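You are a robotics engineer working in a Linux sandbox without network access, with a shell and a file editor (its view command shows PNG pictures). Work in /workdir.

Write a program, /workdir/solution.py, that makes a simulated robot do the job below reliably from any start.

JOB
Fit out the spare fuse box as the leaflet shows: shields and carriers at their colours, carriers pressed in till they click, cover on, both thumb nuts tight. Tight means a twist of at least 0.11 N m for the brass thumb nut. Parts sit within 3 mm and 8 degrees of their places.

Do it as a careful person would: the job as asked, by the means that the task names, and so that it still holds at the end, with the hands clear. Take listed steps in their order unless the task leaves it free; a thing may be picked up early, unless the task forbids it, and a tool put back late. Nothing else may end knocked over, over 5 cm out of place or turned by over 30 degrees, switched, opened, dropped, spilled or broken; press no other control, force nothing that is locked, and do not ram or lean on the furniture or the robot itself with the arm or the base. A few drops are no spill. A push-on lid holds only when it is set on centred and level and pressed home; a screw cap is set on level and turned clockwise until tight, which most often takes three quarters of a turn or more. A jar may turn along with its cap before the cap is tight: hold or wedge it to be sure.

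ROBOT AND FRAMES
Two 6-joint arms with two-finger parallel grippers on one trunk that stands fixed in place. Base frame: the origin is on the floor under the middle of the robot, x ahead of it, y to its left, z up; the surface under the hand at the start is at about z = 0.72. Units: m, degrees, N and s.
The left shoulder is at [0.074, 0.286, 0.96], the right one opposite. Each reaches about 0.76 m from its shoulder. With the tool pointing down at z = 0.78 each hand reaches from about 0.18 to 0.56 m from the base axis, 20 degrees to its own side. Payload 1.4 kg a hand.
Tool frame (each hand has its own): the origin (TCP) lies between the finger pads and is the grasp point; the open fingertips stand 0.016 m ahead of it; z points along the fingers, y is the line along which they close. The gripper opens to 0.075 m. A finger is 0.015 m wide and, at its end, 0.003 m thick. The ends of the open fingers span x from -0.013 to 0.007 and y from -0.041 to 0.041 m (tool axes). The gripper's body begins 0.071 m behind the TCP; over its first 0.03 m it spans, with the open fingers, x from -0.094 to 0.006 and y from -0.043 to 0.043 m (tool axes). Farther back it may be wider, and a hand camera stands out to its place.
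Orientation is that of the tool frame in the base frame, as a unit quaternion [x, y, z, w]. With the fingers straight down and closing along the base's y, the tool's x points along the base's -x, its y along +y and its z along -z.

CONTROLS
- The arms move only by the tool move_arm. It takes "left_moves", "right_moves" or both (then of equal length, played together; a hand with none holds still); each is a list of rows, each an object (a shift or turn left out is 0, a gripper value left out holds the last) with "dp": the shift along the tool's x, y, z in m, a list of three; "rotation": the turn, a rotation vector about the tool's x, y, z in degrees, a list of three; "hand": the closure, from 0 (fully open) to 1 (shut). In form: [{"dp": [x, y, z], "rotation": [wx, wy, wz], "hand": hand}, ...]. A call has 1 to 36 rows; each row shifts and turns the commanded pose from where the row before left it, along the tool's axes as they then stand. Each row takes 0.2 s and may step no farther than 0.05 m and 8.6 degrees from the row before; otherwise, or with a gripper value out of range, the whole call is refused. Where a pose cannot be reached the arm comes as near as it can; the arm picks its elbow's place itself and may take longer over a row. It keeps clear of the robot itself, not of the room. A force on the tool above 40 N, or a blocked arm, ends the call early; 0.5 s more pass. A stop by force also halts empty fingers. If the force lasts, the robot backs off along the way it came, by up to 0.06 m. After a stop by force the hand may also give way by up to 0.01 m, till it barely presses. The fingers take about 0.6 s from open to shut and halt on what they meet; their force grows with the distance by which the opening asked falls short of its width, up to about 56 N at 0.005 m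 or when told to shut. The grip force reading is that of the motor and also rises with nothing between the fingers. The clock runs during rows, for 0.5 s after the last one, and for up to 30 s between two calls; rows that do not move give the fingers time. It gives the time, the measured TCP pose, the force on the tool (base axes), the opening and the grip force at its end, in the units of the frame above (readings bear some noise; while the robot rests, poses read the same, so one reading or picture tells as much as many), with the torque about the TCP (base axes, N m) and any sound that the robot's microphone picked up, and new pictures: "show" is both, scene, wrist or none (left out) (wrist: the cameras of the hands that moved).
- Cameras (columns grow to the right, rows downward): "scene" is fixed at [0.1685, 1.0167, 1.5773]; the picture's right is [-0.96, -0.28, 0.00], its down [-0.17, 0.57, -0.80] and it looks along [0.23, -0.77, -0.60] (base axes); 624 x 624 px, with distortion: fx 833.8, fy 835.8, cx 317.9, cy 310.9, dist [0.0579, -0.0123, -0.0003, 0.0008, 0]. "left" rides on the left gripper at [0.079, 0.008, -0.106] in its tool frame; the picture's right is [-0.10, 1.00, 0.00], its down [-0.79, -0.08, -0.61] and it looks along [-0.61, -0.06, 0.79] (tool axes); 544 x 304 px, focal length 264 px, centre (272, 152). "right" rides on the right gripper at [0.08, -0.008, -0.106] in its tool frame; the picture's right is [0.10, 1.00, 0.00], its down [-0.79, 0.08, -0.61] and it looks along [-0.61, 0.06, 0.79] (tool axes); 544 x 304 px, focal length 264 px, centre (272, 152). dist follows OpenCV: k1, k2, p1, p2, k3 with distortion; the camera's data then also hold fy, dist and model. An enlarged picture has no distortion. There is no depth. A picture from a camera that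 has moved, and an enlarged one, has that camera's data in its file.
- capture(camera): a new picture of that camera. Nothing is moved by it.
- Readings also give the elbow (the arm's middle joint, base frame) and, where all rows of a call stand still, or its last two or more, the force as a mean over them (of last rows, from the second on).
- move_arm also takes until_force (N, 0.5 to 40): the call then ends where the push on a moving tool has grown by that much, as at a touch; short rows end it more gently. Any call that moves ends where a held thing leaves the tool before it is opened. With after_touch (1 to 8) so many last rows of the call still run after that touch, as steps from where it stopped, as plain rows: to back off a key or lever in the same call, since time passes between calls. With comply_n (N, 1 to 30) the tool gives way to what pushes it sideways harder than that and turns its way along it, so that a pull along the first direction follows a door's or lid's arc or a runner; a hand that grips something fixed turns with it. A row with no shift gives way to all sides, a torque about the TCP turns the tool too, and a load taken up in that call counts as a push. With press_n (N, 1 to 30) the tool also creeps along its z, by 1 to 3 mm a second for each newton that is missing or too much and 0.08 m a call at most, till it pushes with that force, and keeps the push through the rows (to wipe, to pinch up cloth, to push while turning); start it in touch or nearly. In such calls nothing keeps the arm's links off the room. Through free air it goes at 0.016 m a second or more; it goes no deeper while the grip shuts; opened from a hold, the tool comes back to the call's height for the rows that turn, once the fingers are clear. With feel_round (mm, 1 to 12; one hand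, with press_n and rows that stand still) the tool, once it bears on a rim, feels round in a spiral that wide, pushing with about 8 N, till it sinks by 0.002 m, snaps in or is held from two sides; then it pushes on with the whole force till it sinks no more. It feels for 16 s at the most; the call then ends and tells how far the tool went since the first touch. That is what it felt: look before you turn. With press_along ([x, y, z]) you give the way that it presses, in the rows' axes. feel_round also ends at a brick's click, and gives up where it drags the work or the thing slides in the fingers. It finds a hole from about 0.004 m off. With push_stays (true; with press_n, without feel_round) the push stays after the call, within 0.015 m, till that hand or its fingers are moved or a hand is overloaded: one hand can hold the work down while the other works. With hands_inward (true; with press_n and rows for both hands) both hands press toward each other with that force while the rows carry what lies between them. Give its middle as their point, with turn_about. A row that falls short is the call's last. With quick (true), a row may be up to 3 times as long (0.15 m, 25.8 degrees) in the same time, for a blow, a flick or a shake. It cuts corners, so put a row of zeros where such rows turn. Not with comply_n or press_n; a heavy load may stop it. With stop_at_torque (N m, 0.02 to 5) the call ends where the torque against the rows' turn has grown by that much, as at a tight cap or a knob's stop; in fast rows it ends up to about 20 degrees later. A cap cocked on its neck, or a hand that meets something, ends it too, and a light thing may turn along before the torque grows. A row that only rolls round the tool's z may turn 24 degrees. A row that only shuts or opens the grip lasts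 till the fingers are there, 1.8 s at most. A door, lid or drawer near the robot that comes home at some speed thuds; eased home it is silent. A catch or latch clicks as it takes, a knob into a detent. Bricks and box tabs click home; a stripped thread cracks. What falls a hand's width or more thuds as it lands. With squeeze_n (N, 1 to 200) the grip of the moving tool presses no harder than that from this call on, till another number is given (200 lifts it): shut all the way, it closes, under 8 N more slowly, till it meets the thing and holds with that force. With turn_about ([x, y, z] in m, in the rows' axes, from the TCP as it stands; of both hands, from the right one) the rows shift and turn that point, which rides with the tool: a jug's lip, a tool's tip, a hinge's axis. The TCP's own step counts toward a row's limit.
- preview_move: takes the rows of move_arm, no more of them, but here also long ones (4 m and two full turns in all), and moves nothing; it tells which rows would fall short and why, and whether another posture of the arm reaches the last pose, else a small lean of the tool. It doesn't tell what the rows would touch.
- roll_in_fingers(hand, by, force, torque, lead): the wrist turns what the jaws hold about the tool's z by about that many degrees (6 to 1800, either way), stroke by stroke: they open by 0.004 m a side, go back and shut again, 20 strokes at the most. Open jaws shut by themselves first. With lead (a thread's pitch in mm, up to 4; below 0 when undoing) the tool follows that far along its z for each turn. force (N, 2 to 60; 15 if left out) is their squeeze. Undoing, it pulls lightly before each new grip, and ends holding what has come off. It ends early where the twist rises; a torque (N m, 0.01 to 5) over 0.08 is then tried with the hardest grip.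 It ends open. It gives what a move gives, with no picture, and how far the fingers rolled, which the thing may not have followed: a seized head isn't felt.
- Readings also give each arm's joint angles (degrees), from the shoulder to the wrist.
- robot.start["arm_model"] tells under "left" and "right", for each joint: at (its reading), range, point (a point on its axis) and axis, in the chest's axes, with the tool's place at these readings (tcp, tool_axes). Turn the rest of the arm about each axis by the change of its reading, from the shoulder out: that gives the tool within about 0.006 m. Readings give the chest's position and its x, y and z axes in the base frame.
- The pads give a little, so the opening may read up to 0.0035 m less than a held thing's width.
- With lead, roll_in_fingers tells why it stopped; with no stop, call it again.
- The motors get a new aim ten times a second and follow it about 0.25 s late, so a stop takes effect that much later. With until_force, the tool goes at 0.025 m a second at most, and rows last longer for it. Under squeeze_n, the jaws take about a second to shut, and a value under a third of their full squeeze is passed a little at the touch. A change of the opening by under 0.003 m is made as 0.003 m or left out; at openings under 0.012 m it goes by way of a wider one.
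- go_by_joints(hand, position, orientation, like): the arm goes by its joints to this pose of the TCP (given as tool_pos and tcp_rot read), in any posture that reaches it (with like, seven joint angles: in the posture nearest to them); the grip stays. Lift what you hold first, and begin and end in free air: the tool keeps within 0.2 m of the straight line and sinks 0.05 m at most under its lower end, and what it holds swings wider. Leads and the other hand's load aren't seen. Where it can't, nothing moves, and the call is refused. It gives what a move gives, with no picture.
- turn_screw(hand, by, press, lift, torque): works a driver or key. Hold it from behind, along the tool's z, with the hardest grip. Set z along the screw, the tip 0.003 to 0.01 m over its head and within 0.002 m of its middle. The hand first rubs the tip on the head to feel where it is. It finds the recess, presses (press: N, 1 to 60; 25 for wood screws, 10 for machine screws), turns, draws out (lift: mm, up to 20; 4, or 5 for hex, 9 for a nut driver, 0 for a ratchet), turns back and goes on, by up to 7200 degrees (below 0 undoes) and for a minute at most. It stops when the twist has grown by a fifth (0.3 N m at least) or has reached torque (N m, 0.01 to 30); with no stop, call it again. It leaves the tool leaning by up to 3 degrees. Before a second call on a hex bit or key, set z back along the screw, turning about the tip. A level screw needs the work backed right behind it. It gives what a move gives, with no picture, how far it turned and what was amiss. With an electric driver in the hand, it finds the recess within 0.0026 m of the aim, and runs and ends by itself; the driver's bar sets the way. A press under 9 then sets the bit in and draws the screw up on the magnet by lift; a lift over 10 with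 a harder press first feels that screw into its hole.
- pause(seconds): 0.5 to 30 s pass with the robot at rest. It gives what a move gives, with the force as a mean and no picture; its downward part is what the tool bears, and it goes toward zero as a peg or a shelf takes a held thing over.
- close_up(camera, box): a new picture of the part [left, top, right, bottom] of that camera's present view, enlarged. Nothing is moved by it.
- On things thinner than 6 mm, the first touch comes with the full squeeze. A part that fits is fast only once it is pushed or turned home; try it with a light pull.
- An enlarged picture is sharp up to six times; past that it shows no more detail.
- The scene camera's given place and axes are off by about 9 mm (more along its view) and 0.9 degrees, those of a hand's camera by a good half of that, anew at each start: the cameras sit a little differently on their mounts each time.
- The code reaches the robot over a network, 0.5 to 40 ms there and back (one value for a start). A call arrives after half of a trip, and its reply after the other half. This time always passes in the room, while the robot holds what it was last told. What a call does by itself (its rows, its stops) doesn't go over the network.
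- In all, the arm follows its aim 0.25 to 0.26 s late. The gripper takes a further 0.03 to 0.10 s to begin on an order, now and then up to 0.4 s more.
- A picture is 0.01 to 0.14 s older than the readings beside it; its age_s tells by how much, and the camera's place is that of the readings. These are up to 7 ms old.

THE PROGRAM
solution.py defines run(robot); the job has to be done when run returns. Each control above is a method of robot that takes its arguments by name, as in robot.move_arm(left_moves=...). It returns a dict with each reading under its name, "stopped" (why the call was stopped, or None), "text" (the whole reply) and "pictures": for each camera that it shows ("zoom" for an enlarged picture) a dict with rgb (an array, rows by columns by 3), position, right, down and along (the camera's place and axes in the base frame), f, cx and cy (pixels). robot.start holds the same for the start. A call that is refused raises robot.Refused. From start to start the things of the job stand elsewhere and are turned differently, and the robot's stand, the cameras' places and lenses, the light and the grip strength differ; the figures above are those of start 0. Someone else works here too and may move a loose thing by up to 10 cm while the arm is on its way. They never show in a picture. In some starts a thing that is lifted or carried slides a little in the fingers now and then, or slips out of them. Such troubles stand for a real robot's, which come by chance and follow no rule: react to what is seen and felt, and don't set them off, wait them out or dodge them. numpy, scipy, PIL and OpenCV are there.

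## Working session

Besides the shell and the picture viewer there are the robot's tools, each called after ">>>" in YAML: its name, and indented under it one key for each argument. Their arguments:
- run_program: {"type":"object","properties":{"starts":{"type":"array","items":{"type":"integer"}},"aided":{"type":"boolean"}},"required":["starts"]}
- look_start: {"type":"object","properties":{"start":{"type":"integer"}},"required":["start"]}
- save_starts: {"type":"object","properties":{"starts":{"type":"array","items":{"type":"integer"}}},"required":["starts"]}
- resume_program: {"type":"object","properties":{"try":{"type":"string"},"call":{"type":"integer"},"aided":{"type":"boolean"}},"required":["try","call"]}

Start 0 reads:
time: 0.0
left_tool_pos: [0.2635, 0.0629, 0.9999]
left_tcp_rot: [0.006, 1.0, -0.007, -0.002]
left_wrist_force: [-0.1, 0.1, 0.1]
left_moment: [-0.02, -0.01, -0.03]
left_finger_gap: 0.0751
left_grasp_force: 0.0
left_joint angles: [43.5, 15.5, 0.0, 82.4, 81.7, 89.3, 42.8]
left_elbow: [0.1261, 0.2379, 1.2141]
right_tool_pos: [0.3791, -0.2712, 0.9436]
right_tcp_rot: [-0.002, 1.0, 0.007, 0.001]
right_wrist_force: [1.1, -0.1, 0.4]
right_moment: [0.02, 0.01, 0.03]
right_finger_gap: 0.0751
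right_grasp_force: 0.1
right_joint angles: [4.2, 20.5, 0.0, 88.6, 70.7, 89.2, 4.0]
right_elbow: [0.1721, -0.2919, 1.2069]
chest position: [0.0001, 0.0001, 0.9598]
chest axes: [[1.0, 0.0, 0.0], [0.0, 1.0, 0.0], [0.0, 0.0, 1.0]]
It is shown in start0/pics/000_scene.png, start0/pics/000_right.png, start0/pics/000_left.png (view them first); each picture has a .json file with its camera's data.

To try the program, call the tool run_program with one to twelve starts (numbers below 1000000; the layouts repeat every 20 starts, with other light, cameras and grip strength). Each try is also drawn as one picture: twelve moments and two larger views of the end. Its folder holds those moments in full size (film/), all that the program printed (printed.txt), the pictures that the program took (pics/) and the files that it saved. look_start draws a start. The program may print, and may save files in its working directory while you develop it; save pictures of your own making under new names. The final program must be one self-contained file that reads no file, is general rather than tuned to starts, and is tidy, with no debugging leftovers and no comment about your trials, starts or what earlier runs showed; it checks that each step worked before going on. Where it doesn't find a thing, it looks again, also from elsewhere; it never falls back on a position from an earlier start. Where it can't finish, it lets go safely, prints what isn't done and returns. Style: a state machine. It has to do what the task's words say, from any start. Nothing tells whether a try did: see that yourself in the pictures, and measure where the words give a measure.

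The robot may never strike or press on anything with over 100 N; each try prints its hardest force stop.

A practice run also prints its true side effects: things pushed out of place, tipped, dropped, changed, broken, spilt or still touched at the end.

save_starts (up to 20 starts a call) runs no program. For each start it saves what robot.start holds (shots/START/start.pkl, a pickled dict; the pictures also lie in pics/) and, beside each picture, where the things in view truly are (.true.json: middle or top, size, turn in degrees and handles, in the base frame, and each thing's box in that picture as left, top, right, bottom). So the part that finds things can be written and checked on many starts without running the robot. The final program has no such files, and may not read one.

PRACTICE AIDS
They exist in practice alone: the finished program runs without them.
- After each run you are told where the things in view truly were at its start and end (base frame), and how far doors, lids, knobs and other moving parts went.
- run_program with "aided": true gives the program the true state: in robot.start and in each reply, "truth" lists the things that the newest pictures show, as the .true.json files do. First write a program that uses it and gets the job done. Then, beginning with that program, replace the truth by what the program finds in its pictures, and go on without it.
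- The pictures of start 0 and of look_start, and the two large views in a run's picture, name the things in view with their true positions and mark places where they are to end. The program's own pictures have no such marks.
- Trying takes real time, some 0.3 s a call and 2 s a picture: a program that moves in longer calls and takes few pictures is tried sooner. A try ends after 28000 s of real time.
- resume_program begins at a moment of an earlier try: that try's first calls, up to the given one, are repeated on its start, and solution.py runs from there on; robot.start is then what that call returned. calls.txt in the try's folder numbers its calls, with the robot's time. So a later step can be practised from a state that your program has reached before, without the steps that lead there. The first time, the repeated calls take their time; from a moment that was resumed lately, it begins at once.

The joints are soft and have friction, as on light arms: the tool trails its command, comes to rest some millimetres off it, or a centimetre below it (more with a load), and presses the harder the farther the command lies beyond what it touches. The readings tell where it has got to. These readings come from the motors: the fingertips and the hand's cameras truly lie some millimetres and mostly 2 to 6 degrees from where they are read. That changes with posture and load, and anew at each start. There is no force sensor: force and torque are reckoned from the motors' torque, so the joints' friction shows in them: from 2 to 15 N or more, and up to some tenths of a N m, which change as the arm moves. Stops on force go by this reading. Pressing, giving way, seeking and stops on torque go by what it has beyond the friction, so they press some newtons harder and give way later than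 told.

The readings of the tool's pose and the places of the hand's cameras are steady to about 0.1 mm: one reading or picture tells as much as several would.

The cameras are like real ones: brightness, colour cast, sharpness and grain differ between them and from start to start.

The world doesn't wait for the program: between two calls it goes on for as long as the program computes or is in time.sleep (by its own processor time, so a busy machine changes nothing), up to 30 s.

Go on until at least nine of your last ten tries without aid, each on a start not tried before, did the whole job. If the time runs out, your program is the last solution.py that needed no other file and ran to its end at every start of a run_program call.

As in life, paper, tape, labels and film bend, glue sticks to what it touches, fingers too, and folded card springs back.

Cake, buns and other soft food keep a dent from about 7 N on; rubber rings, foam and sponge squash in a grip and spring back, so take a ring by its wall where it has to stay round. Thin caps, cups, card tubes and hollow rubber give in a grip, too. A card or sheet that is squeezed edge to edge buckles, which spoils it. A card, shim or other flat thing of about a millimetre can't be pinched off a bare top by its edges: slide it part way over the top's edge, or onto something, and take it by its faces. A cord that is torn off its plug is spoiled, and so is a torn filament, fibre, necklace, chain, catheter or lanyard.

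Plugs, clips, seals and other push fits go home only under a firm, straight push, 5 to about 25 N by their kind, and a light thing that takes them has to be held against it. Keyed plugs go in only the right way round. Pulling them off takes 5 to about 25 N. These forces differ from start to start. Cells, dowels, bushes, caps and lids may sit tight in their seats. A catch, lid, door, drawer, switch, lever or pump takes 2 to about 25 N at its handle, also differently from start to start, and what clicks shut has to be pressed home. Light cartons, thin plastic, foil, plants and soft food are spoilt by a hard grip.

```bash
cd /workdir; ls -laR . | head -50; cat start0/pics/*.json; nproc; free -g; python3 -c "import cv2, scipy, numpy; print(cv2.__version__, scipy.__version__, numpy.__version__)"; pip list 2>/dev/null
```

```text
.:
total 16
drwxr-xr-x  4 agent agent 4096 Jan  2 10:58 .
drwxr-xr-x 22 root  root  4096 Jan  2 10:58 ..
drwxr-xr-x  2 agent agent 4096 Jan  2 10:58 pics
drwxr-xr-x  3 agent agent 4096 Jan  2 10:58 start0

./pics:
total 8
drwxr-xr-x 2 agent agent 4096 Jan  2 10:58 .
drwxr-xr-x 4 agent agent 4096 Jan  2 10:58 ..

./start0:
total 12
drwxr-xr-x 3 agent agent 4096 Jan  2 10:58 .
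drwxr-xr-x 4 agent agent 4096 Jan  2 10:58 ..
drwxr-xr-x 2 agent agent 4096 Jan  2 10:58 pics

./start0/pics:
total 1148
drwxr-xr-x 2 agent agent   4096 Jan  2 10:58 .
drwxr-xr-x 3 agent agent   4096 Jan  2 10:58 ..
-rw-r--r-- 1 agent agent    199 Jan  1  1970 000_left.json
-rw-r--r-- 1 agent agent 279557 Jan  1  1970 000_left.png
-rw-r--r-- 1 agent agent    199 Jan  1  1970 000_right.json
-rw-r--r-- 1 agent agent 283691 Jan  1  1970 000_right.png
-rw-r--r-- 1 agent agent    278 Jan  1  1970 000_scene.json
-rw-r--r-- 1 agent agent 583493 Jan  1  1970 000_scene.png
{"position": [0.1842, 0.0731, 1.1071], "right": [0.1094, 0.9939, -0.0133], "down": [0.7881, -0.0786, 0.6104], "along": [0.6057, -0.0772, -0.792], "f": 264.3, "cx": 272.0, "cy": 152.0, "age_s": 0.023}{"position": [0.2988, -0.2795, 1.0483], "right": [-0.1009, 0.9948, 0.0132], "down": [0.7856, 0.0715, 0.6147], "along": [0.6105, 0.0723, -0.7887], "f": 264.3, "cx": 272.0, "cy": 152.0, "age_s": 0.037}{"position": [0.1685, 1.0167, 1.5773], "right": [-0.9593, -0.2823, 0.0], "down": [-0.1681, 0.5711, -0.8035], "along": [0.2269, -0.7708, -0.5953], "f": 833.8, "cx": 317.9, "cy": 310.9, "fy": 835.8, "dist": [0.0579, -0.0123, -0.0003, 0.0008, 0], "model": "radial", "age_s": 0.048}2
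               total        used        free      shared  buff/cache   available
Mem:               3           0           3           0           0           3
Swap:              0           0           0
4.12.0 1.16.1 2.3.5
```

View /workdir/start0/pics/000_scene.png

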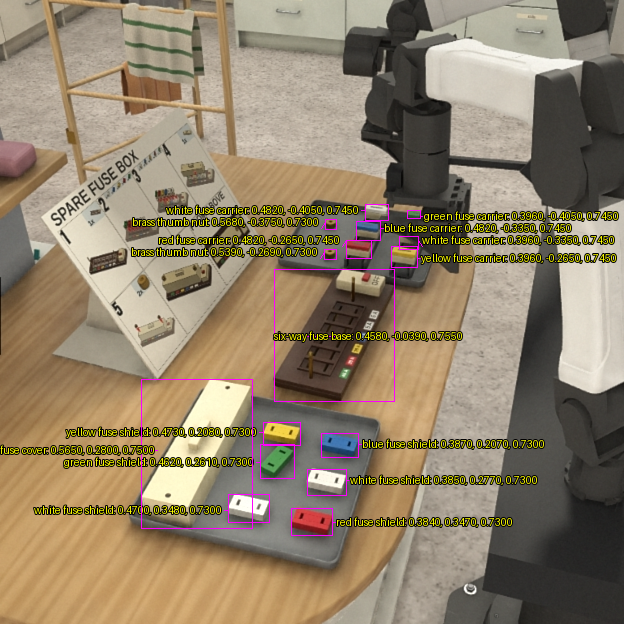

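View /workdir/start0/pics/000_right.png

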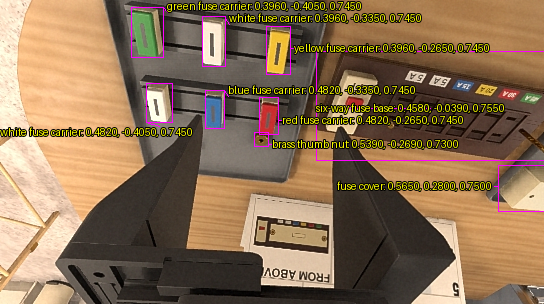

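View /workdir/start0/pics/000_left.png

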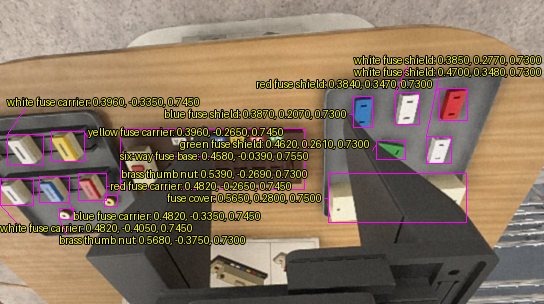

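>>> save_starts:
  starts: [0,1,2,3,4,5,6,7,8,9,10,11,12,13,14,15,16,17,18,19]

```text
shots/0: start.pkl, pics/000_scene.true.json, pics/000_right.true.json, pics/000_left.true.json
shots/1: start.pkl, pics/000_scene.true.json, pics/000_right.true.json, pics/000_left.true.json
shots/2: start.pkl, pics/000_scene.true.json, pics/000_right.true.json, pics/000_left.true.json
shots/3: start.pkl, pics/000_scene.true.json, pics/000_right.true.json, pics/000_left.true.json
shots/4: start.pkl, pics/000_scene.true.json, pics/000_right.true.json, pics/000_left.true.json
shots/5: start.pkl, pics/000_scene.true.json, pics/000_right.true.json, pics/000_left.true.json
shots/6: start.pkl, pics/000_scene.true.json, pics/000_right.true.json, pics/000_left.true.json
shots/7: start.pkl, pics/000_scene.true.json, pics/000_right.true.json, pics/000_left.true.json
shots/8: start.pkl, pics/000_scene.true.json, pics/000_right.true.json, pics/000_left.true.json
shots/9: start.pkl, pics/000_scene.true.json, pics/000_right.true.json, pics/000_left.true.json
shots/10: start.pkl, pics/000_scene.true.json, pics/000_right.true.json, pics/000_left.true.json
shots/11: start.pkl, pics/000_scene.true.json, pics/000_right.true.json, pics/000_left.true.json
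shots/12: start.pkl, pics/000_scene.true.json, pics/000_right.true.json, pics/000_left.true.json
shots/13: start.pkl, pics/000_scene.true.json, pics/000_right.true.json, pics/000_left.true.json
shots/14: start.pkl, pics/000_scene.true.json, pics/000_right.true.json, pics/000_left.true.json
shots/15: start.pkl, pics/000_scene.true.json, pics/000_right.true.json, pics/000_left.true.json
shots/16: start.pkl, pics/000_scene.true.json, pics/000_right.true.json, pics/000_left.true.json
shots/17: start.pkl, pics/000_scene.true.json, pics/000_right.true.json, pics/000_left.true.json
shots/18: start.pkl, pics/000_scene.true.json, pics/000_right.true.json, pics/000_left.true.json
shots/19: start.pkl, pics/000_scene.true.json, pics/000_right.true.json, pics/000_left.true.json
```

```bash
cd /workdir; ls shots/0 shots/0/pics; cat shots/0/pics/000_scene.true.json; echo; python3 -c "
import pickle
s=pickle.load(open('shots/0/start.pkl','rb'))
for k,v in s.items():
    if k=='pictures':
        for c,p in v.items(): print(c,{a:(b.shape if hasattr(b,'shape') else b) for a,b in p.items()})
    else: print(k,':',v)
"
```

```text
shots/0:
pics
start.pkl

shots/0/pics:
000_left.json
000_left.png
000_left.true.json
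000_right.json
000_right.png
000_right.true.json
000_scene.json
000_scene.png
000_scene.true.json
{"time_s": 0.0, "things": [{"name": "six-way fuse base", "centre": [0.458, -0.039, 0.755], "size": [0.3, 0.11, 0.07], "yaw": -93.0, "tilt": 0, "foot_top_z": [0.72, 0.79], "box": [274, 269, 394, 401]}, {"name": "green fuse shield", "centre": [0.462, 0.261, 0.73], "size": [0.024, 0.048, 0.012], "yaw": -15.0, "tilt": 0, "foot_top_z": [0.724, 0.736], "box": [260, 444, 294, 478]}, {"name": "red fuse shield", "centre": [0.384, 0.347, 0.73], "size": [0.024, 0.048, 0.012], "yaw": -89.0, "tilt": 0, "foot_top_z": [0.724, 0.736], "box": [291, 508, 332, 535]}, {"name": "yellow fuse shield", "centre": [0.473, 0.208, 0.73], "size": [0.024, 0.048, 0.012], "yaw": -89.0, "tilt": 0, "foot_top_z": [0.724, 0.736], "box": [263, 422, 300, 445]}, {"name": "blue fuse shield", "centre": [0.387, 0.207, 0.73], "size": [0.024, 0.048, 0.012], "yaw": -89.0, "tilt": 0, "foot_top_z": [0.724, 0.736], "box": [321, 433, 358, 457]}, {"name": "white fuse shield", "centre": [0.47, 0.348, 0.73], "size": [0.024, 0.048, 0.012], "yaw": -89.0, "tilt": 0, "foot_top_z": [0.724, 0.736], "box": [228, 494, 269, 522]}, {"name": "white fuse shield", "centre": [0.385, 0.277, 0.73], "size": [0.024, 0.048, 0.012], "yaw": -89.0, "tilt": 0, "foot_top_z": [0.724, 0.736], "box": [307, 469, 346, 495]}, {"name": "fuse cover", "centre": [0.565, 0.28, 0.75], "size": [0.234, 0.064, 0.053], "yaw": -89.0, "tilt": 0, "foot_top_z": [0.724, 0.777], "box": [141, 379, 252, 528]}, {"name": "green fuse carrier", "centre": [0.396, -0.405, 0.745], "size": [0.02, 0.044, 0.04], "yaw": -90.0, "tilt": 0, "foot_top_z": [0.725, 0.765], "box": [407, 210, 420, 218]}, {"name": "red fuse carrier", "centre": [0.482, -0.265, 0.745], "size": [0.02, 0.044, 0.04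], "yaw": -90.0, "tilt": 0, "foot_top_z": [0.725, 0.765], "box": [346, 240, 371, 258]}, {"name": "yellow fuse carrier", "centre": [0.396, -0.265, 0.745], "size": [0.02, 0.044, 0.04], "yaw": -90.0, "tilt": 0, "foot_top_z": [0.725, 0.765], "box": [391, 246, 417, 267]}, {"name": "blue fuse carrier", "centre": [0.482, -0.335, 0.745], "size": [0.02, 0.044, 0.04], "yaw": -90.0, "tilt": 0, "foot_top_z": [0.725, 0.765], "box": [356, 221, 380, 240]}, {"name": "white fuse carrier", "centre": [0.396, -0.335, 0.745], "size": [0.02, 0.044, 0.04], "yaw": -90.0, "tilt": 0, "foot_top_z": [0.725, 0.765], "box": [399, 236, 418, 249]}, {"name": "white fuse carrier", "centre": [0.482, -0.405, 0.745], "size": [0.02, 0.044, 0.04], "yaw": -90.0, "tilt": 0, "foot_top_z": [0.725, 0.765], "box": [365, 204, 388, 220]}, {"name": "brass thumb nut", "centre": [0.539, -0.269, 0.73], "size": [0.02, 0.02, 0.012], "yaw": -51.0, "tilt": 0, "foot_top_z": [0.724, 0.736], "box": [324, 249, 336, 259]}, {"name": "brass thumb nut", "centre": [0.568, -0.375, 0.73], "size": [0.02, 0.02, 0.012], "yaw": -90.0, "tilt": 0, "foot_top_z": [0.724, 0.736], "box": [325, 219, 336, 229]}]}
stopped : None
text : time: 0.0
left_tool_pos: [0.2635, 0.0629, 0.9999]
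left_tcp_rot: [0.006, 1.0, -0.007, -0.002]
left_wrist_force: [-0.1, 0.1, 0.1]
left_moment: [-0.02, -0.01, -0.03]
left_finger_gap: 0.0751
left_grasp_force: 0.0
left_joint angles: [43.5, 15.5, 0.0, 82.4, 81.7, 89.3, 42.8]
left_elbow: [0.1261, 0.2379, 1.2141]
right_tool_pos: [0.3791, -0.2712, 0.9436]
right_tcp_rot: [-0.002, 1.0, 0.007, 0.001]
right_wrist_force: [1.1, -0.1, 0.4]
right_moment: [0.02, 0.01, 0.03]
right_finger_gap: 0.0751
right_grasp_force: 0.1
right_joint angles: [4.2, 20.5, 0.0, 88.6, 70.7, 89.2, 4.0]
right_elbow: [0.1721, -0.2919, 1.2069]
chest position: [0.0001, 0.0001, 0.9598]
chest axes: [[1.0, 0.0, 0.0], [0.0, 1.0, 0.0], [0.0, 0.0, 1.0]]
time : 0.0
left_tool_pos : [0.2635, 0.0629, 0.9999]
left_tcp_rot : [0.006, 1.0, -0.007, -0.002]
left_wrist_force : [-0.1, 0.1, 0.1]
left_moment : [-0.02, -0.01, -0.03]
left_finger_gap : 0.0751
left_grasp_force : 0.0
left_joint angles : [43.5, 15.5, 0.0, 82.4, 81.7, 89.3, 42.8]
left_elbow : [0.1261, 0.2379, 1.2141]
right_tool_pos : [0.3791, -0.2712, 0.9436]
right_tcp_rot : [-0.002, 1.0, 0.007, 0.001]
right_wrist_force : [1.1, -0.1, 0.4]
right_moment : [0.02, 0.01, 0.03]
right_finger_gap : 0.0751
right_grasp_force : 0.1
right_joint angles : [4.2, 20.5, 0.0, 88.6, 70.7, 89.2, 4.0]
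right_elbow : [0.1721, -0.2919, 1.2069]
chest position : [0.0001, 0.0001, 0.9598]
chest axes : [[1.0, 0.0, 0.0], [0.0, 1.0, 0.0], [0.0, 0.0, 1.0]]
scene {'position': (3,), 'right': (3,), 'down': (3,), 'along': (3,), 'f': 833.8, 'cx': 317.9, 'cy': 310.9, 'fy': 835.8, 'dist': (5,), 'model': 'radial', 'age_s': 0.048, 'rgb': (624, 624, 3)}
right {'position': (3,), 'right': (3,), 'down': (3,), 'along': (3,), 'f': 264.3, 'cx': 272.0, 'cy': 152.0, 'age_s': 0.037, 'rgb': (304, 544, 3)}
left {'position': (3,), 'right': (3,), 'down': (3,), 'along': (3,), 'f': 264.3, 'cx': 272.0, 'cy': 152.0, 'age_s': 0.023, 'rgb': (304, 544, 3)}
arm_model : {'left': {'at': [43.51, 15.51, 0.01, 82.38, 81.73, 89.31, 42.82], 'range': [[-148.0, 173.0], [-88.0, 118.0], [0.0, 0.0], [2.0, 175.0], [-88.0, 88.0], [2.0, 178.0], [-118.0, 118.0]], 'point': [[0.06, 0.3, -0.0409], [0.0745, 0.2862, 0.0], [0.0745, 0.2862, 0.0], [0.1257, 0.2376, 0.2544], [0.3077, 0.0649, 0.2802], [0.3367, 0.0374, 0.2065], [0.3079, 0.0641, 0.1709]], 'axis': [[0.0, 0.0, -1.0], [0.6884, 0.7253, 0.0], [0.0, 0.0, 0.0], [0.6884, 0.7253, 0.0], [0.6884, 0.7253, 0.0], [0.7253, -0.6884, 0.0066], [0.0034, 0.0132, 0.9999]], 'slides': [False, False, False, False, False, False, False], 'tcp': [0.2635, 0.0629, 0.0401], 'tool_axes': [[-0.9999, 0.012, 0.0033], [0.0119, 0.9998, -0.0133], [-0.0034, -0.0132, -0.9999]]}, 'right': {'at': [4.21, 20.51, 0.0, 88.61, 70.73, 89.25, 4.02], 'range': [[-148.0, 173.0], [-88.0, 118.0], [0.0, 0.0], [2.0, 175.0], [-88.0, 88.0], [2.0, 178.0], [-118.0, 118.0]], 'point': [[0.06, -0.3, -0.0409], [0.0799, -0.2985, 0.0], [0.0799, -0.2985, 0.0], [0.1722, -0.2917, 0.2473], [0.4226, -0.2733, 0.2237], [0.4622, -0.2704, 0.1498], [0.4229, -0.2728, 0.1144]], 'axis': [[0.0, 0.0, 1.0], [-0.0734, 0.9973, 0.0], [0.0, 0.0, 0.0], [-0.0734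, 0.9973, 0.0], [-0.0734, 0.9973, 0.0], [-0.9973, -0.0734, -0.0026], [0.0016, 0.0133, -0.9999]], 'slides': [False, False, False, False, False, False, False], 'tcp': [0.3791, -0.2712, -0.0166], 'tool_axes': [[-1.0, -0.0032, -0.0016], [-0.0032, 0.9999, 0.0133], [0.0016, 0.0133, -0.9999]]}}
```

```bash
cd /workdir; mkdir -p v; python3 -c "
import pickle, numpy as np
from PIL import Image
for k in range(0,20,6):
    ims=[]
    for i in range(k,min(k+6,20)):
        s=pickle.load(open(f'shots/{i}/start.pkl','rb'))
        ims.append(s['pictures']['scene']['rgb'])
    while len(ims)<6: ims.append(np.zeros_like(ims[0]))
    Image.fromarray(np.vstack([np.hstack(ims[:3]),np.hstack(ims[3:])])).save(f'v/scenes{k}.png')
"
```

```text
(no output)
```

View /workdir/v/scenes0.png

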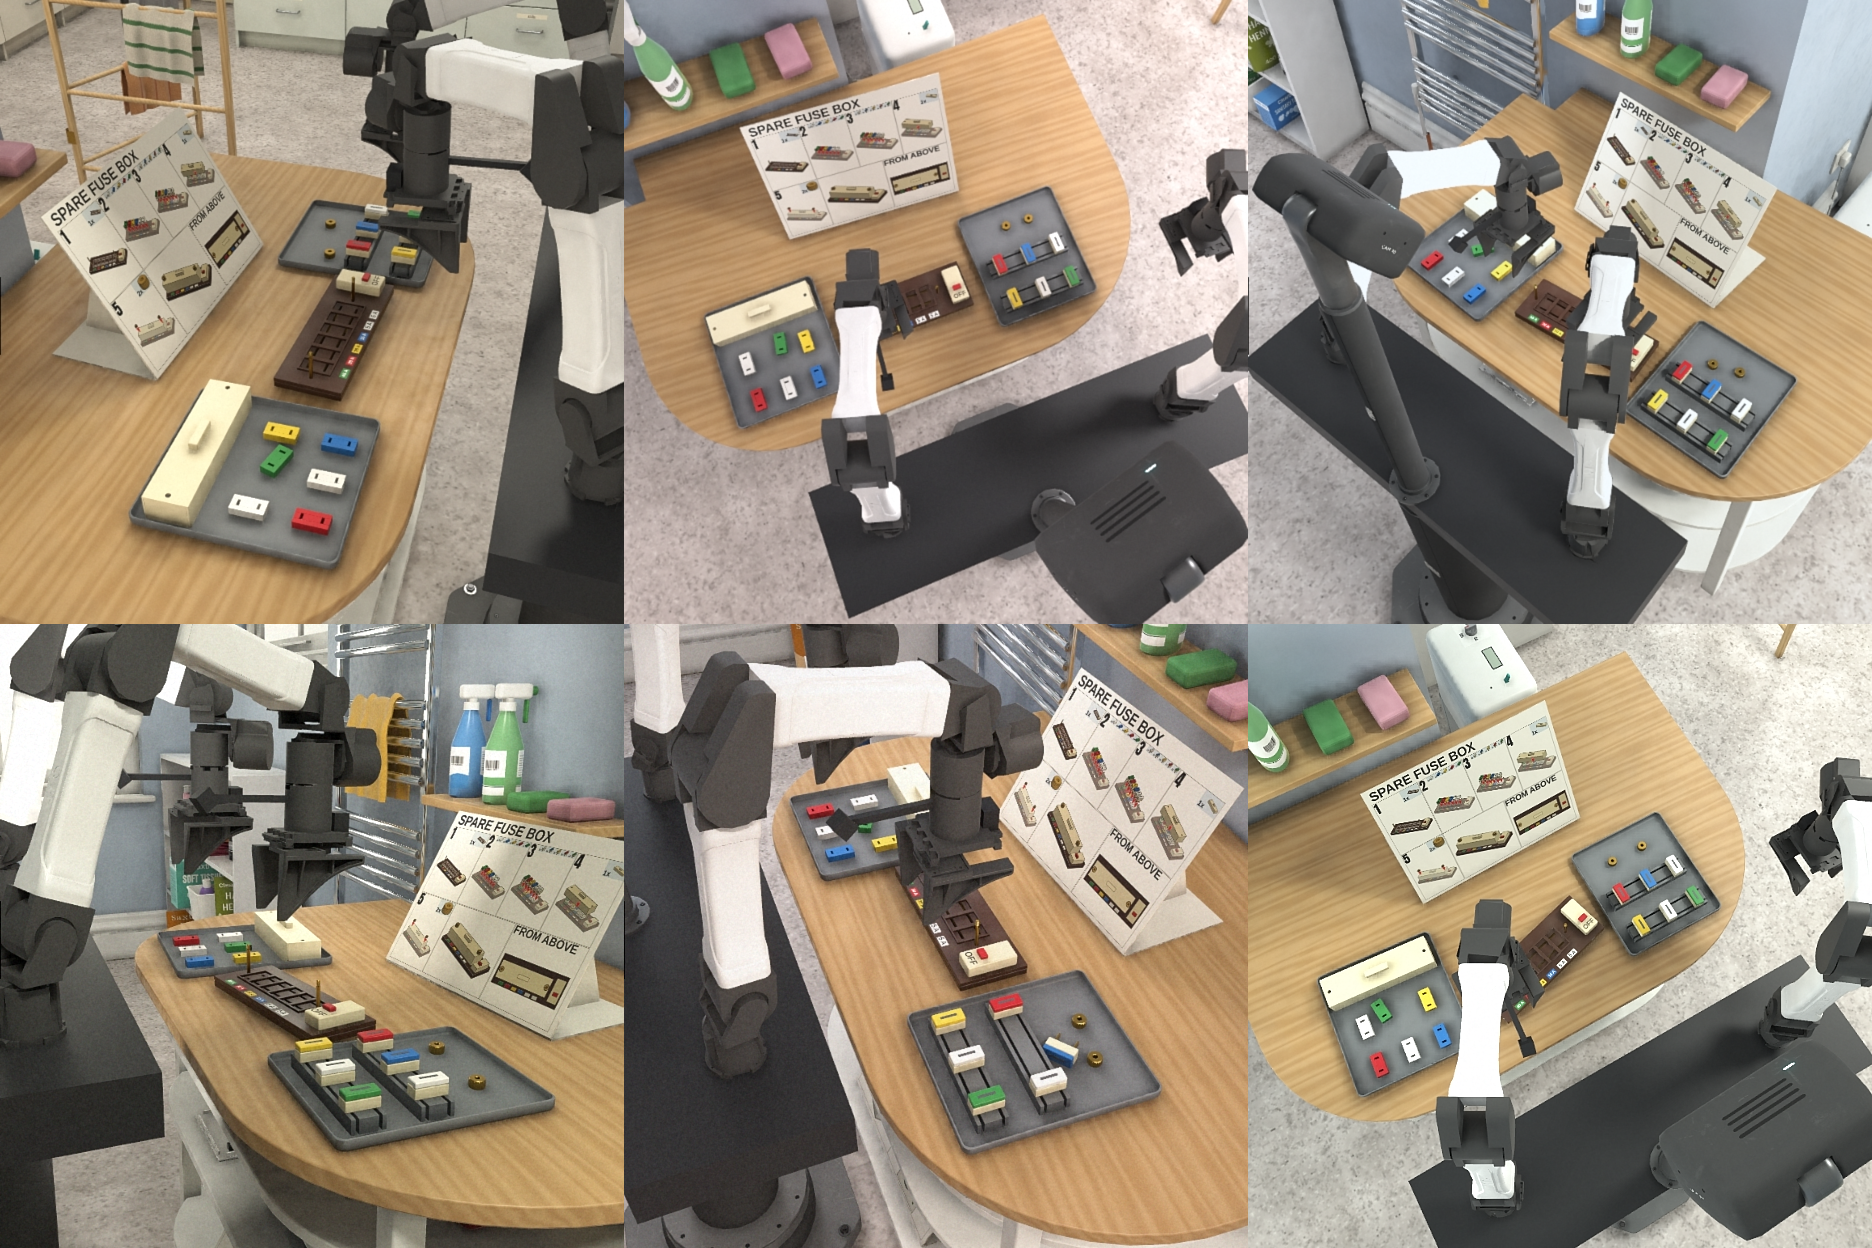

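View /workdir/v/scenes6.png

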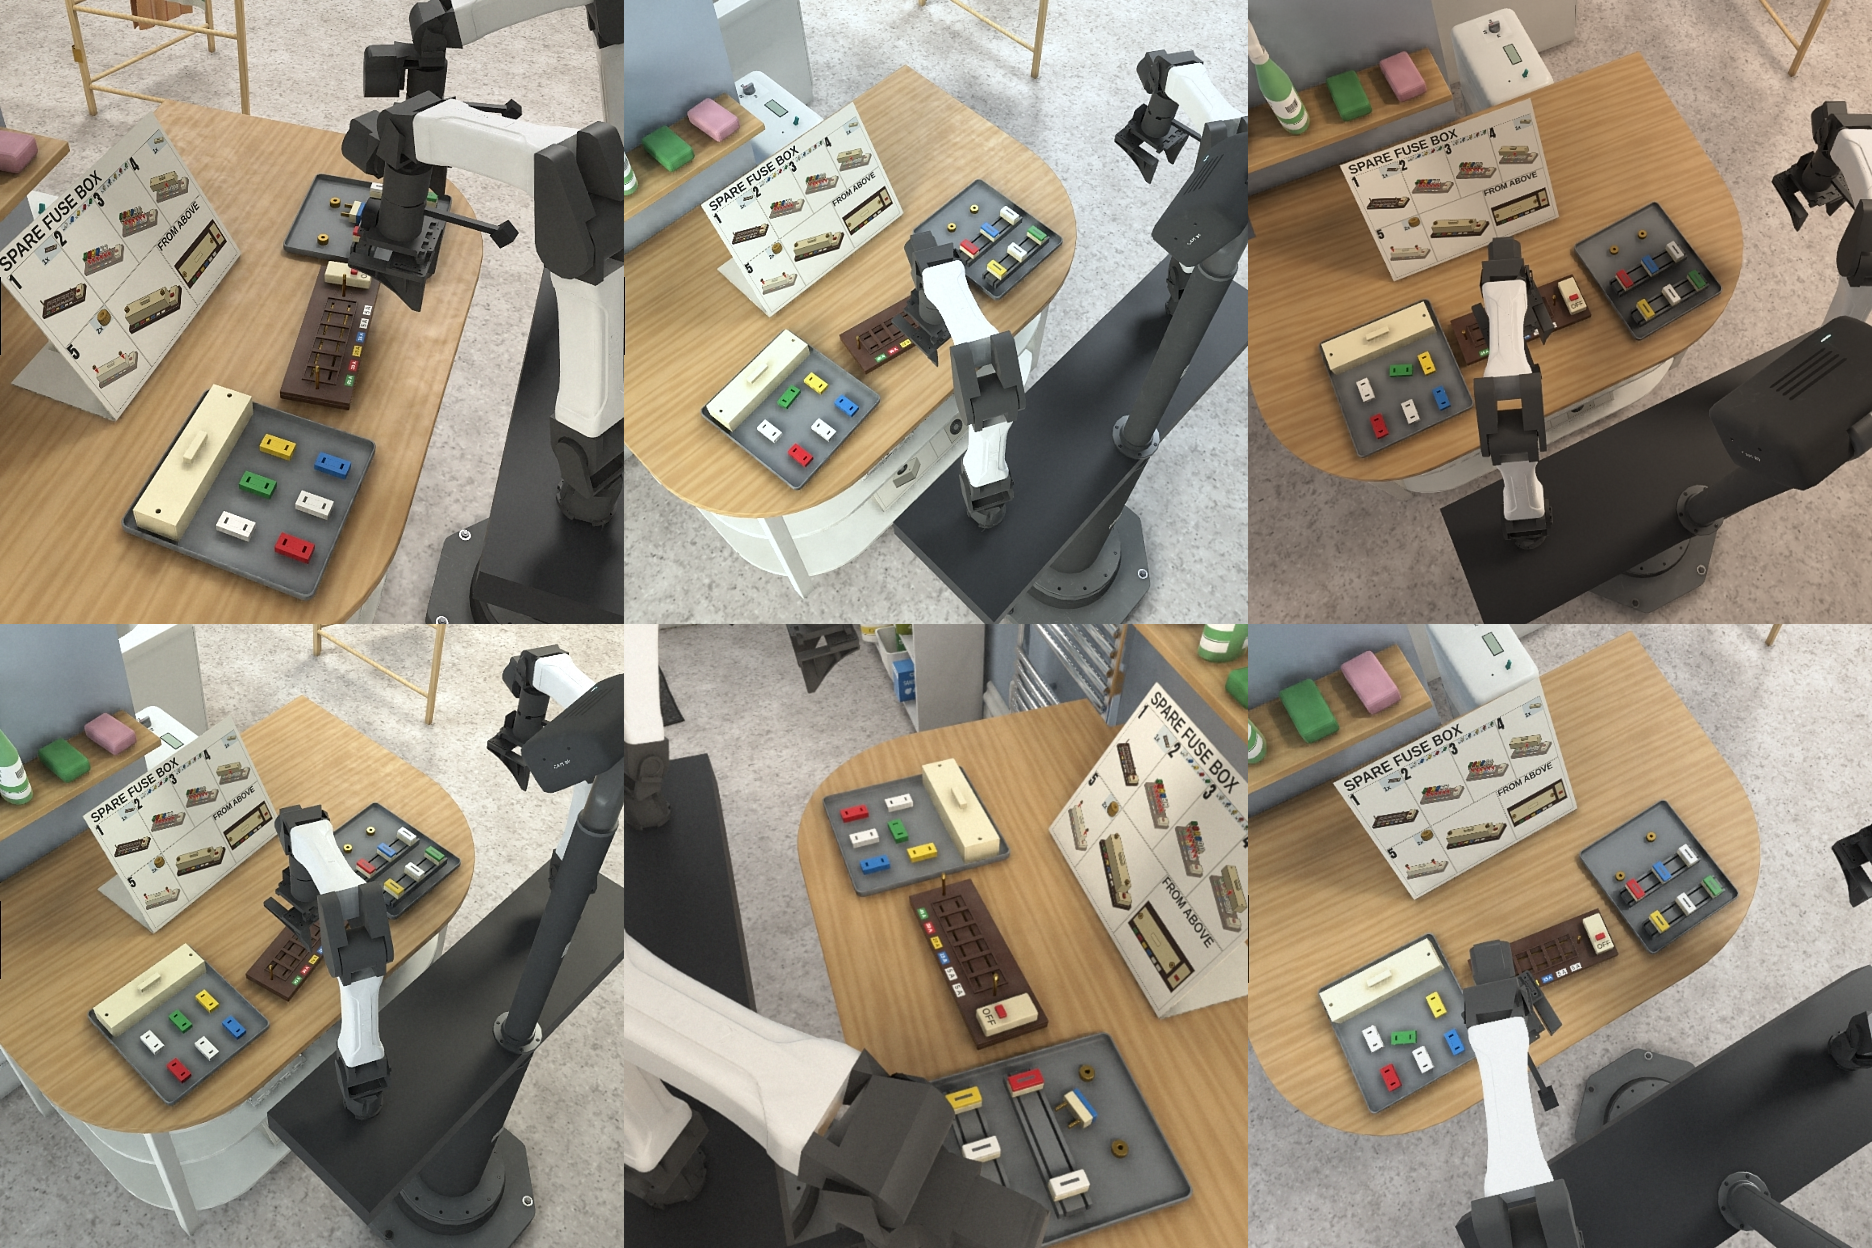

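```bash
cd /workdir; python3 -c "
import json,pickle
for i in range(20):
    T={}
    for c in ['scene','left','right']:
        for t in json.load(open(f'shots/{i}/pics/000_{c}.true.json'))['things']:
            T[(t['name'],tuple(t['centre']))]=t
    s=pickle.load(open(f'shots/{i}/start.pkl','rb'))
    print(i,len(T),'L',s['left_tool_pos'],'R',s['right_tool_pos'],'cam',s['pictures']['scene']['position'], s['chest position'])
    print('   ',' | '.join('%s %.3f %.3f %.3f %d'%(t['name'].replace('fuse ','').replace('shield','S').replace('carrier','C').replace('brass thumb ',''),*t['centre'],t['yaw']) for t in sorted(T.values(),key=lambda t:t['name'][::-1])))
"
```

```text
0 16 L [0.2635, 0.0629, 0.9999] R [0.3791, -0.2712, 0.9436] cam [0.1685 1.0167 1.5773] [0.0001, 0.0001, 0.9598]
    red S 0.384 0.347 0.730 -89 | white S 0.470 0.348 0.730 -89 | white S 0.385 0.277 0.730 -89 | blue S 0.387 0.207 0.730 -89 | green S 0.462 0.261 0.730 -15 | yellow S 0.473 0.208 0.730 -89 | six-way base 0.458 -0.039 0.755 -93 | red C 0.482 -0.265 0.745 -90 | white C 0.396 -0.335 0.745 -90 | white C 0.482 -0.405 0.745 -90 | blue C 0.482 -0.335 0.745 -90 | green C 0.396 -0.405 0.745 -90 | yellow C 0.396 -0.265 0.745 -90 | cover 0.565 0.280 0.750 -89 | nut 0.539 -0.269 0.730 -51 | nut 0.568 -0.375 0.730 -90
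1 16 L [0.3714, 0.1942, 0.9431] R [0.2839, -0.4326, 0.9737] cam [0.1099 0.1492 2.1857] [0.0001, -0.0, 0.9597]
    red S 0.396 0.500 0.730 -90 | white S 0.482 0.500 0.730 -90 | white S 0.396 0.430 0.730 -90 | blue S 0.396 0.360 0.730 -90 | green S 0.499 0.416 0.730 -99 | yellow S 0.482 0.360 0.730 -90 | six-way base 0.477 0.122 0.755 -90 | red C 0.482 -0.115 0.745 -90 | white C 0.396 -0.185 0.745 -90 | white C 0.482 -0.255 0.745 -90 | blue C 0.482 -0.185 0.745 -90 | green C 0.396 -0.255 0.745 -90 | yellow C 0.396 -0.115 0.745 -90 | cover 0.576 0.430 0.750 -90 | nut 0.571 -0.169 0.730 -26 | nut 0.568 -0.225 0.730 -90
2 16 L [0.3656, 0.1538, 0.9443] R [0.3037, -0.1356, 0.9703] cam [-0.3311 -0.5984  2.224 ] [-0.0001, 0.0001, 0.9601]
    red S 0.385 0.405 0.730 -94 | white S 0.471 0.400 0.730 -94 | white S 0.381 0.335 0.730 -94 | blue S 0.376 0.266 0.730 -94 | green S 0.481 0.337 0.730 57 | yellow S 0.462 0.260 0.730 -94 | six-way base 0.456 0.014 0.755 -85 | red C 0.482 -0.215 0.745 -90 | white C 0.396 -0.285 0.745 -90 | white C 0.482 -0.355 0.745 -90 | blue C 0.482 -0.285 0.745 -90 | green C 0.396 -0.355 0.745 -90 | yellow C 0.396 -0.215 0.745 -90 | cover 0.560 0.324 0.750 -94 | nut 0.550 -0.248 0.730 46 | nut 0.568 -0.302 0.730 -123
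3 16 L [0.3126, 0.1238, 0.9434] R [0.3488, -0.1825, 0.9433] cam [ 0.0358 -1.1169  1.1686] [-0.0001, -0.0, 0.9601]
    red S 0.378 0.406 0.730 -93 | white S 0.463 0.401 0.730 -93 | white S 0.373 0.336 0.730 -93 | blue S 0.369 0.266 0.730 -93 | green S 0.459 0.331 0.730 -93 | yellow S 0.455 0.261 0.730 -93 | six-way base 0.448 0.018 0.755 -79 | red C 0.482 -0.215 0.745 -90 | white C 0.396 -0.285 0.745 -90 | white C 0.482 -0.355 0.745 -90 | blue C 0.482 -0.285 0.745 -90 | green C 0.396 -0.355 0.745 -90 | yellow C 0.396 -0.215 0.745 -90 | cover 0.553 0.325 0.750 -93 | nut 0.574 -0.216 0.730 23 | nut 0.568 -0.325 0.730 -90
4 16 L [0.2639, 0.0788, 1.0007] R [0.3038, -0.2498, 0.9921] cam [ 0.0488 -0.9704  1.6143] [0.0, 0.0002, 0.9599]
    red S 0.321 0.343 0.730 -91 | white S 0.407 0.342 0.730 -91 | white S 0.320 0.273 0.730 -91 | blue S 0.319 0.203 0.730 -91 | green S 0.390 0.276 0.730 -24 | yellow S 0.405 0.202 0.730 -91 | six-way base 0.448 -0.030 0.755 -90 | red C 0.431 -0.257 0.745 -92 | white C 0.343 -0.324 0.745 -92 | white C 0.427 -0.397 0.745 -92 | blue C 0.480 -0.339 0.734 47 | green C 0.341 -0.394 0.745 -92 | yellow C 0.345 -0.254 0.745 -92 | cover 0.500 0.271 0.750 -91 | nut 0.527 -0.300 0.730 75 | nut 0.514 -0.369 0.730 -92
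5 16 L [0.3084, 0.129, 1.0031] R [0.255, -0.4759, 0.9954] cam [0.0603 0.1751 2.1505] [-0.0002, 0.0, 0.9598]
    red S 0.408 0.416 0.730 -94 | white S 0.494 0.410 0.730 -94 | white S 0.403 0.346 0.730 -94 | blue S 0.398 0.276 0.730 -94 | green S 0.509 0.365 0.730 97 | yellow S 0.483 0.270 0.730 -94 | six-way base 0.447 0.013 0.755 -74 | red C 0.482 -0.215 0.745 -90 | white C 0.396 -0.285 0.745 -90 | white C 0.482 -0.355 0.745 -90 | blue C 0.482 -0.285 0.745 -90 | green C 0.396 -0.355 0.745 -90 | yellow C 0.396 -0.215 0.745 -90 | cover 0.582 0.333 0.750 -94 | nut 0.568 -0.245 0.730 -90 | nut 0.568 -0.325 0.730 -90
6 16 L [0.3183, 0.1083, 0.9665] R [0.3484, -0.1839, 0.9436] cam [0.1901 0.9477 1.7299] [0.0001, -0.0, 0.9601]
    red S 0.396 0.406 0.730 -93 | white S 0.482 0.402 0.730 -93 | white S 0.392 0.337 0.730 -93 | blue S 0.388 0.267 0.730 -93 | green S 0.478 0.332 0.730 -93 | yellow S 0.474 0.262 0.730 -93 | six-way base 0.467 0.015 0.755 -84 | red C 0.483 -0.217 0.745 -87 | white C 0.400 -0.292 0.745 -87 | white C 0.490 -0.357 0.745 -87 | blue C 0.532 -0.303 0.734 4 | green C 0.404 -0.362 0.745 -87 | yellow C 0.397 -0.222 0.745 -87 | cover 0.572 0.327 0.750 -93 | nut 0.561 -0.208 0.730 -37 | nut 0.574 -0.323 0.730 -87
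7 16 L [0.2933, 0.1617, 0.9761] R [0.2697, -0.457, 0.9962] cam [-0.2373  0.7409  2.3153] [-0.0002, -0.0002, 0.9597]
    red S 0.431 0.441 0.730 -84 | white S 0.517 0.451 0.730 -84 | white S 0.439 0.372 0.730 -84 | blue S 0.447 0.302 0.730 -84 | green S 0.549 0.373 0.730 12 | yellow S 0.532 0.312 0.730 -84 | six-way base 0.499 0.064 0.755 -101 | red C 0.532 -0.165 0.745 -90 | white C 0.446 -0.235 0.745 -90 | white C 0.532 -0.305 0.745 -90 | blue C 0.532 -0.235 0.745 -90 | green C 0.446 -0.305 0.745 -90 | yellow C 0.446 -0.165 0.745 -90 | cover 0.618 0.391 0.750 -84 | nut 0.618 -0.195 0.730 -90 | nut 0.618 -0.275 0.730 -90
8 16 L [0.354, 0.1746, 0.9427] R [0.3541, -0.4783, 0.944] cam [-0.0473  0.2806  2.1499] [-0.0, 0.0001, 0.9599]
    red S 0.396 0.500 0.730 -90 | white S 0.482 0.500 0.730 -90 | white S 0.396 0.430 0.730 -90 | blue S 0.396 0.360 0.730 -90 | green S 0.491 0.416 0.730 158 | yellow S 0.482 0.360 0.730 -90 | six-way base 0.489 0.129 0.755 -93 | red C 0.466 -0.120 0.745 -84 | white C 0.388 -0.199 0.745 -84 | white C 0.480 -0.260 0.745 -84 | blue C 0.473 -0.190 0.745 -84 | green C 0.395 -0.268 0.745 -84 | yellow C 0.381 -0.129 0.745 -84 | cover 0.576 0.430 0.750 -90 | nut 0.555 -0.141 0.730 -84 | nut 0.563 -0.221 0.730 -84
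9 16 L [0.2962, 0.1544, 0.9848] R [0.2675, -0.4517, 0.9913] cam [-0.3414  0.8099  2.2153] [-0.0001, 0.0001, 0.96]
    red S 0.396 0.459 0.730 -91 | white S 0.482 0.457 0.730 -91 | white S 0.395 0.389 0.730 -91 | blue S 0.393 0.319 0.730 -91 | green S 0.481 0.387 0.730 -91 | yellow S 0.479 0.317 0.730 -91 | six-way base 0.446 0.061 0.755 -78 | red C 0.482 -0.165 0.745 -90 | white C 0.396 -0.235 0.745 -90 | white C 0.482 -0.305 0.745 -90 | blue C 0.482 -0.235 0.745 -90 | green C 0.396 -0.305 0.745 -90 | yellow C 0.396 -0.165 0.745 -90 | cover 0.575 0.385 0.750 -91 | nut 0.568 -0.195 0.730 -90 | nut 0.568 -0.275 0.730 -90
10 16 L [0.358, 0.4729, 0.9452] R [0.2351, -0.4947, 0.981] cam [ 0.2623 -0.6582  1.6106] [-0.0, 0.0001, 0.96]
    red S 0.387 0.352 0.730 -88 | white S 0.473 0.355 0.730 -88 | white S 0.389 0.282 0.730 -88 | blue S 0.392 0.212 0.730 -88 | green S 0.451 0.281 0.730 -176 | yellow S 0.478 0.215 0.730 -88 | six-way base 0.490 -0.031 0.755 -87 | red C 0.482 -0.265 0.745 -90 | white C 0.396 -0.335 0.745 -90 | white C 0.482 -0.405 0.745 -90 | blue C 0.533 -0.313 0.734 -171 | green C 0.396 -0.405 0.745 -90 | yellow C 0.396 -0.265 0.745 -90 | cover 0.569 0.289 0.750 -88 | nut 0.573 -0.266 0.730 0 | nut 0.568 -0.375 0.730 -90
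11 16 L [0.3481, 0.1829, 0.9432] R [0.2687, -0.4525, 0.9756] cam [0.281  0.1577 1.8379] [-0.0001, -0.0001, 0.9599]
    red S 0.448 0.456 0.730 -91 | white S 0.534 0.454 0.730 -91 | white S 0.446 0.386 0.730 -91 | blue S 0.445 0.316 0.730 -91 | green S 0.505 0.400 0.730 154 | yellow S 0.531 0.314 0.730 -91 | six-way base 0.505 0.074 0.755 -98 | red C 0.529 -0.168 0.745 -86 | white C 0.448 -0.243 0.745 -86 | white C 0.538 -0.308 0.745 -86 | blue C 0.534 -0.238 0.745 -86 | green C 0.452 -0.313 0.745 -86 | yellow C 0.443 -0.173 0.745 -86 | cover 0.626 0.382 0.750 -91 | nut 0.578 -0.164 0.730 6 | nut 0.622 -0.272 0.730 -86
12 16 L [0.3714, 0.2229, 0.9427] R [0.3558, -0.4821, 0.9444] cam [-0.0587 -0.9093  1.7267] [-0.0, 0.0001, 0.9601]
    red S 0.378 0.493 0.730 -89 | white S 0.464 0.495 0.730 -89 | white S 0.379 0.423 0.730 -89 | blue S 0.381 0.353 0.730 -89 | green S 0.465 0.425 0.730 -89 | yellow S 0.467 0.355 0.730 -89 | six-way base 0.479 0.119 0.755 -88 | red C 0.482 -0.107 0.745 -88 | white C 0.398 -0.180 0.745 -88 | white C 0.486 -0.247 0.745 -88 | blue C 0.513 -0.186 0.745 -83 | green C 0.400 -0.250 0.745 -88 | yellow C 0.396 -0.110 0.745 -88 | cover 0.559 0.426 0.750 -89 | nut 0.569 -0.134 0.730 -88 | nut 0.571 -0.214 0.730 -88
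13 16 L [0.3858, 0.1956, 0.9434] R [0.2826, -0.4325, 0.9725] cam [0.1101 0.749  1.5189] [-0.0001, -0.0001, 0.9601]
    red S 0.406 0.490 0.730 -89 | white S 0.492 0.491 0.730 -89 | white S 0.408 0.420 0.730 -89 | blue S 0.409 0.350 0.730 -89 | green S 0.501 0.410 0.730 -62 | yellow S 0.495 0.351 0.730 -89 | six-way base 0.482 0.120 0.755 -88 | red C 0.482 -0.115 0.745 -90 | white C 0.396 -0.185 0.745 -90 | white C 0.482 -0.255 0.745 -90 | blue C 0.528 -0.184 0.734 179 | green C 0.396 -0.255 0.745 -90 | yellow C 0.396 -0.115 0.745 -90 | cover 0.588 0.423 0.750 -89 | nut 0.545 -0.122 0.730 -81 | nut 0.568 -0.225 0.730 -90
14 16 L [0.3002, 0.3037, 0.9659] R [0.2679, -0.0297, 0.9709] cam [ 0.153  -0.3256  1.6058] [0.0001, -0.0002, 0.9599]
    red S 0.338 0.554 0.730 -87 | white S 0.423 0.559 0.730 -87 | white S 0.342 0.485 0.730 -87 | blue S 0.346 0.415 0.730 -87 | green S 0.407 0.495 0.730 -9 | yellow S 0.432 0.420 0.730 -87 | six-way base 0.422 0.177 0.755 -96 | red C 0.431 -0.058 0.745 -95 | white C 0.339 -0.120 0.745 -95 | white C 0.419 -0.197 0.745 -95 | blue C 0.474 -0.148 0.734 -37 | green C 0.333 -0.189 0.745 -95 | yellow C 0.346 -0.050 0.745 -95 | cover 0.521 0.495 0.750 -87 | nut 0.514 -0.095 0.730 -95 | nut 0.518 -0.171 0.730 -105
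15 16 L [0.3608, 0.2244, 0.9433] R [0.2859, -0.4287, 0.9677] cam [0.0618 0.8505 1.382 ] [-0.0001, -0.0001, 0.96]
    red S 0.393 0.497 0.730 -83 | white S 0.479 0.508 0.730 -83 | white S 0.402 0.428 0.730 -83 | blue S 0.411 0.358 0.730 -83 | green S 0.491 0.410 0.730 -87 | yellow S 0.496 0.369 0.730 -83 | six-way base 0.449 0.123 0.755 -86 | red C 0.482 -0.115 0.745 -90 | white C 0.396 -0.185 0.745 -90 | white C 0.482 -0.255 0.745 -90 | blue C 0.482 -0.185 0.745 -90 | green C 0.396 -0.255 0.745 -90 | yellow C 0.396 -0.115 0.745 -90 | cover 0.581 0.450 0.750 -83 | nut 0.568 -0.145 0.730 -90 | nut 0.568 -0.225 0.730 -90
16 16 L [0.3085, 0.131, 0.9751] R [0.3078, -0.5452, 0.9448] cam [0.109  0.2017 2.1672] [-0.0001, -0.0, 0.96]
    red S 0.399 0.397 0.730 -93 | white S 0.485 0.393 0.730 -93 | white S 0.396 0.327 0.730 -93 | blue S 0.392 0.258 0.730 -93 | green S 0.482 0.323 0.730 -93 | yellow S 0.478 0.253 0.730 -93 | six-way base 0.469 0.002 0.755 -91 | red C 0.482 -0.215 0.745 -90 | white C 0.396 -0.285 0.745 -90 | white C 0.482 -0.355 0.745 -90 | blue C 0.482 -0.285 0.745 -90 | green C 0.396 -0.355 0.745 -90 | yellow C 0.396 -0.215 0.745 -90 | cover 0.575 0.319 0.750 -93 | nut 0.568 -0.245 0.730 -90 | nut 0.568 -0.325 0.730 -90
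17 16 L [0.2613, 0.0729, 0.9898] R [0.3038, -0.135, 0.9788] cam [0.1367 1.046  1.6099] [0.0, 0.0001, 0.9601]
    red S 0.411 0.409 0.730 -93 | white S 0.497 0.404 0.730 -93 | white S 0.408 0.339 0.730 -93 | blue S 0.404 0.269 0.730 -93 | green S 0.487 0.349 0.730 -60 | yellow S 0.490 0.265 0.730 -93 | six-way base 0.470 0.007 0.755 -95 | red C 0.482 -0.215 0.745 -90 | white C 0.396 -0.285 0.745 -90 | white C 0.482 -0.355 0.745 -90 | blue C 0.482 -0.285 0.745 -90 | green C 0.396 -0.355 0.745 -90 | yellow C 0.396 -0.215 0.745 -90 | cover 0.587 0.330 0.750 -93 | nut 0.562 -0.221 0.730 167 | nut 0.568 -0.325 0.730 -90
18 16 L [0.346, 0.1931, 0.9437] R [0.3561, -0.1656, 0.9435] cam [0.2088 0.3557 1.7402] [-0.0, 0.0, 0.9601]
    red S 0.383 0.453 0.730 -89 | white S 0.469 0.455 0.730 -89 | white S 0.384 0.383 0.730 -89 | blue S 0.385 0.313 0.730 -89 | green S 0.470 0.385 0.730 -89 | yellow S 0.471 0.315 0.730 -89 | six-way base 0.458 0.058 0.755 -94 | red C 0.482 -0.165 0.745 -90 | white C 0.396 -0.235 0.745 -90 | white C 0.482 -0.305 0.745 -90 | blue C 0.482 -0.235 0.745 -90 | green C 0.396 -0.305 0.745 -90 | yellow C 0.396 -0.165 0.745 -90 | cover 0.564 0.386 0.750 -89 | nut 0.560 -0.218 0.730 -45 | nut 0.568 -0.275 0.730 -90
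19 16 L [0.262, 0.0797, 0.9834] R [0.3551, -0.1709, 0.9434] cam [ 0.2612 -0.819   1.0971] [0.0, -0.0, 0.96]
    red S 0.388 0.400 0.730 -92 | white S 0.474 0.398 0.730 -92 | white S 0.386 0.330 0.730 -92 | blue S 0.384 0.261 0.730 -92 | green S 0.472 0.328 0.730 -92 | yellow S 0.469 0.258 0.730 -92 | six-way base 0.473 0.006 0.755 -87 | red C 0.482 -0.215 0.745 -90 | white C 0.396 -0.285 0.745 -90 | white C 0.482 -0.355 0.745 -90 | blue C 0.482 -0.285 0.745 -90 | green C 0.396 -0.355 0.745 -90 | yellow C 0.396 -0.215 0.745 -90 | cover 0.566 0.324 0.750 -92 | nut 0.559 -0.239 0.730 87 | nut 0.568 -0.325 0.730 -90
```

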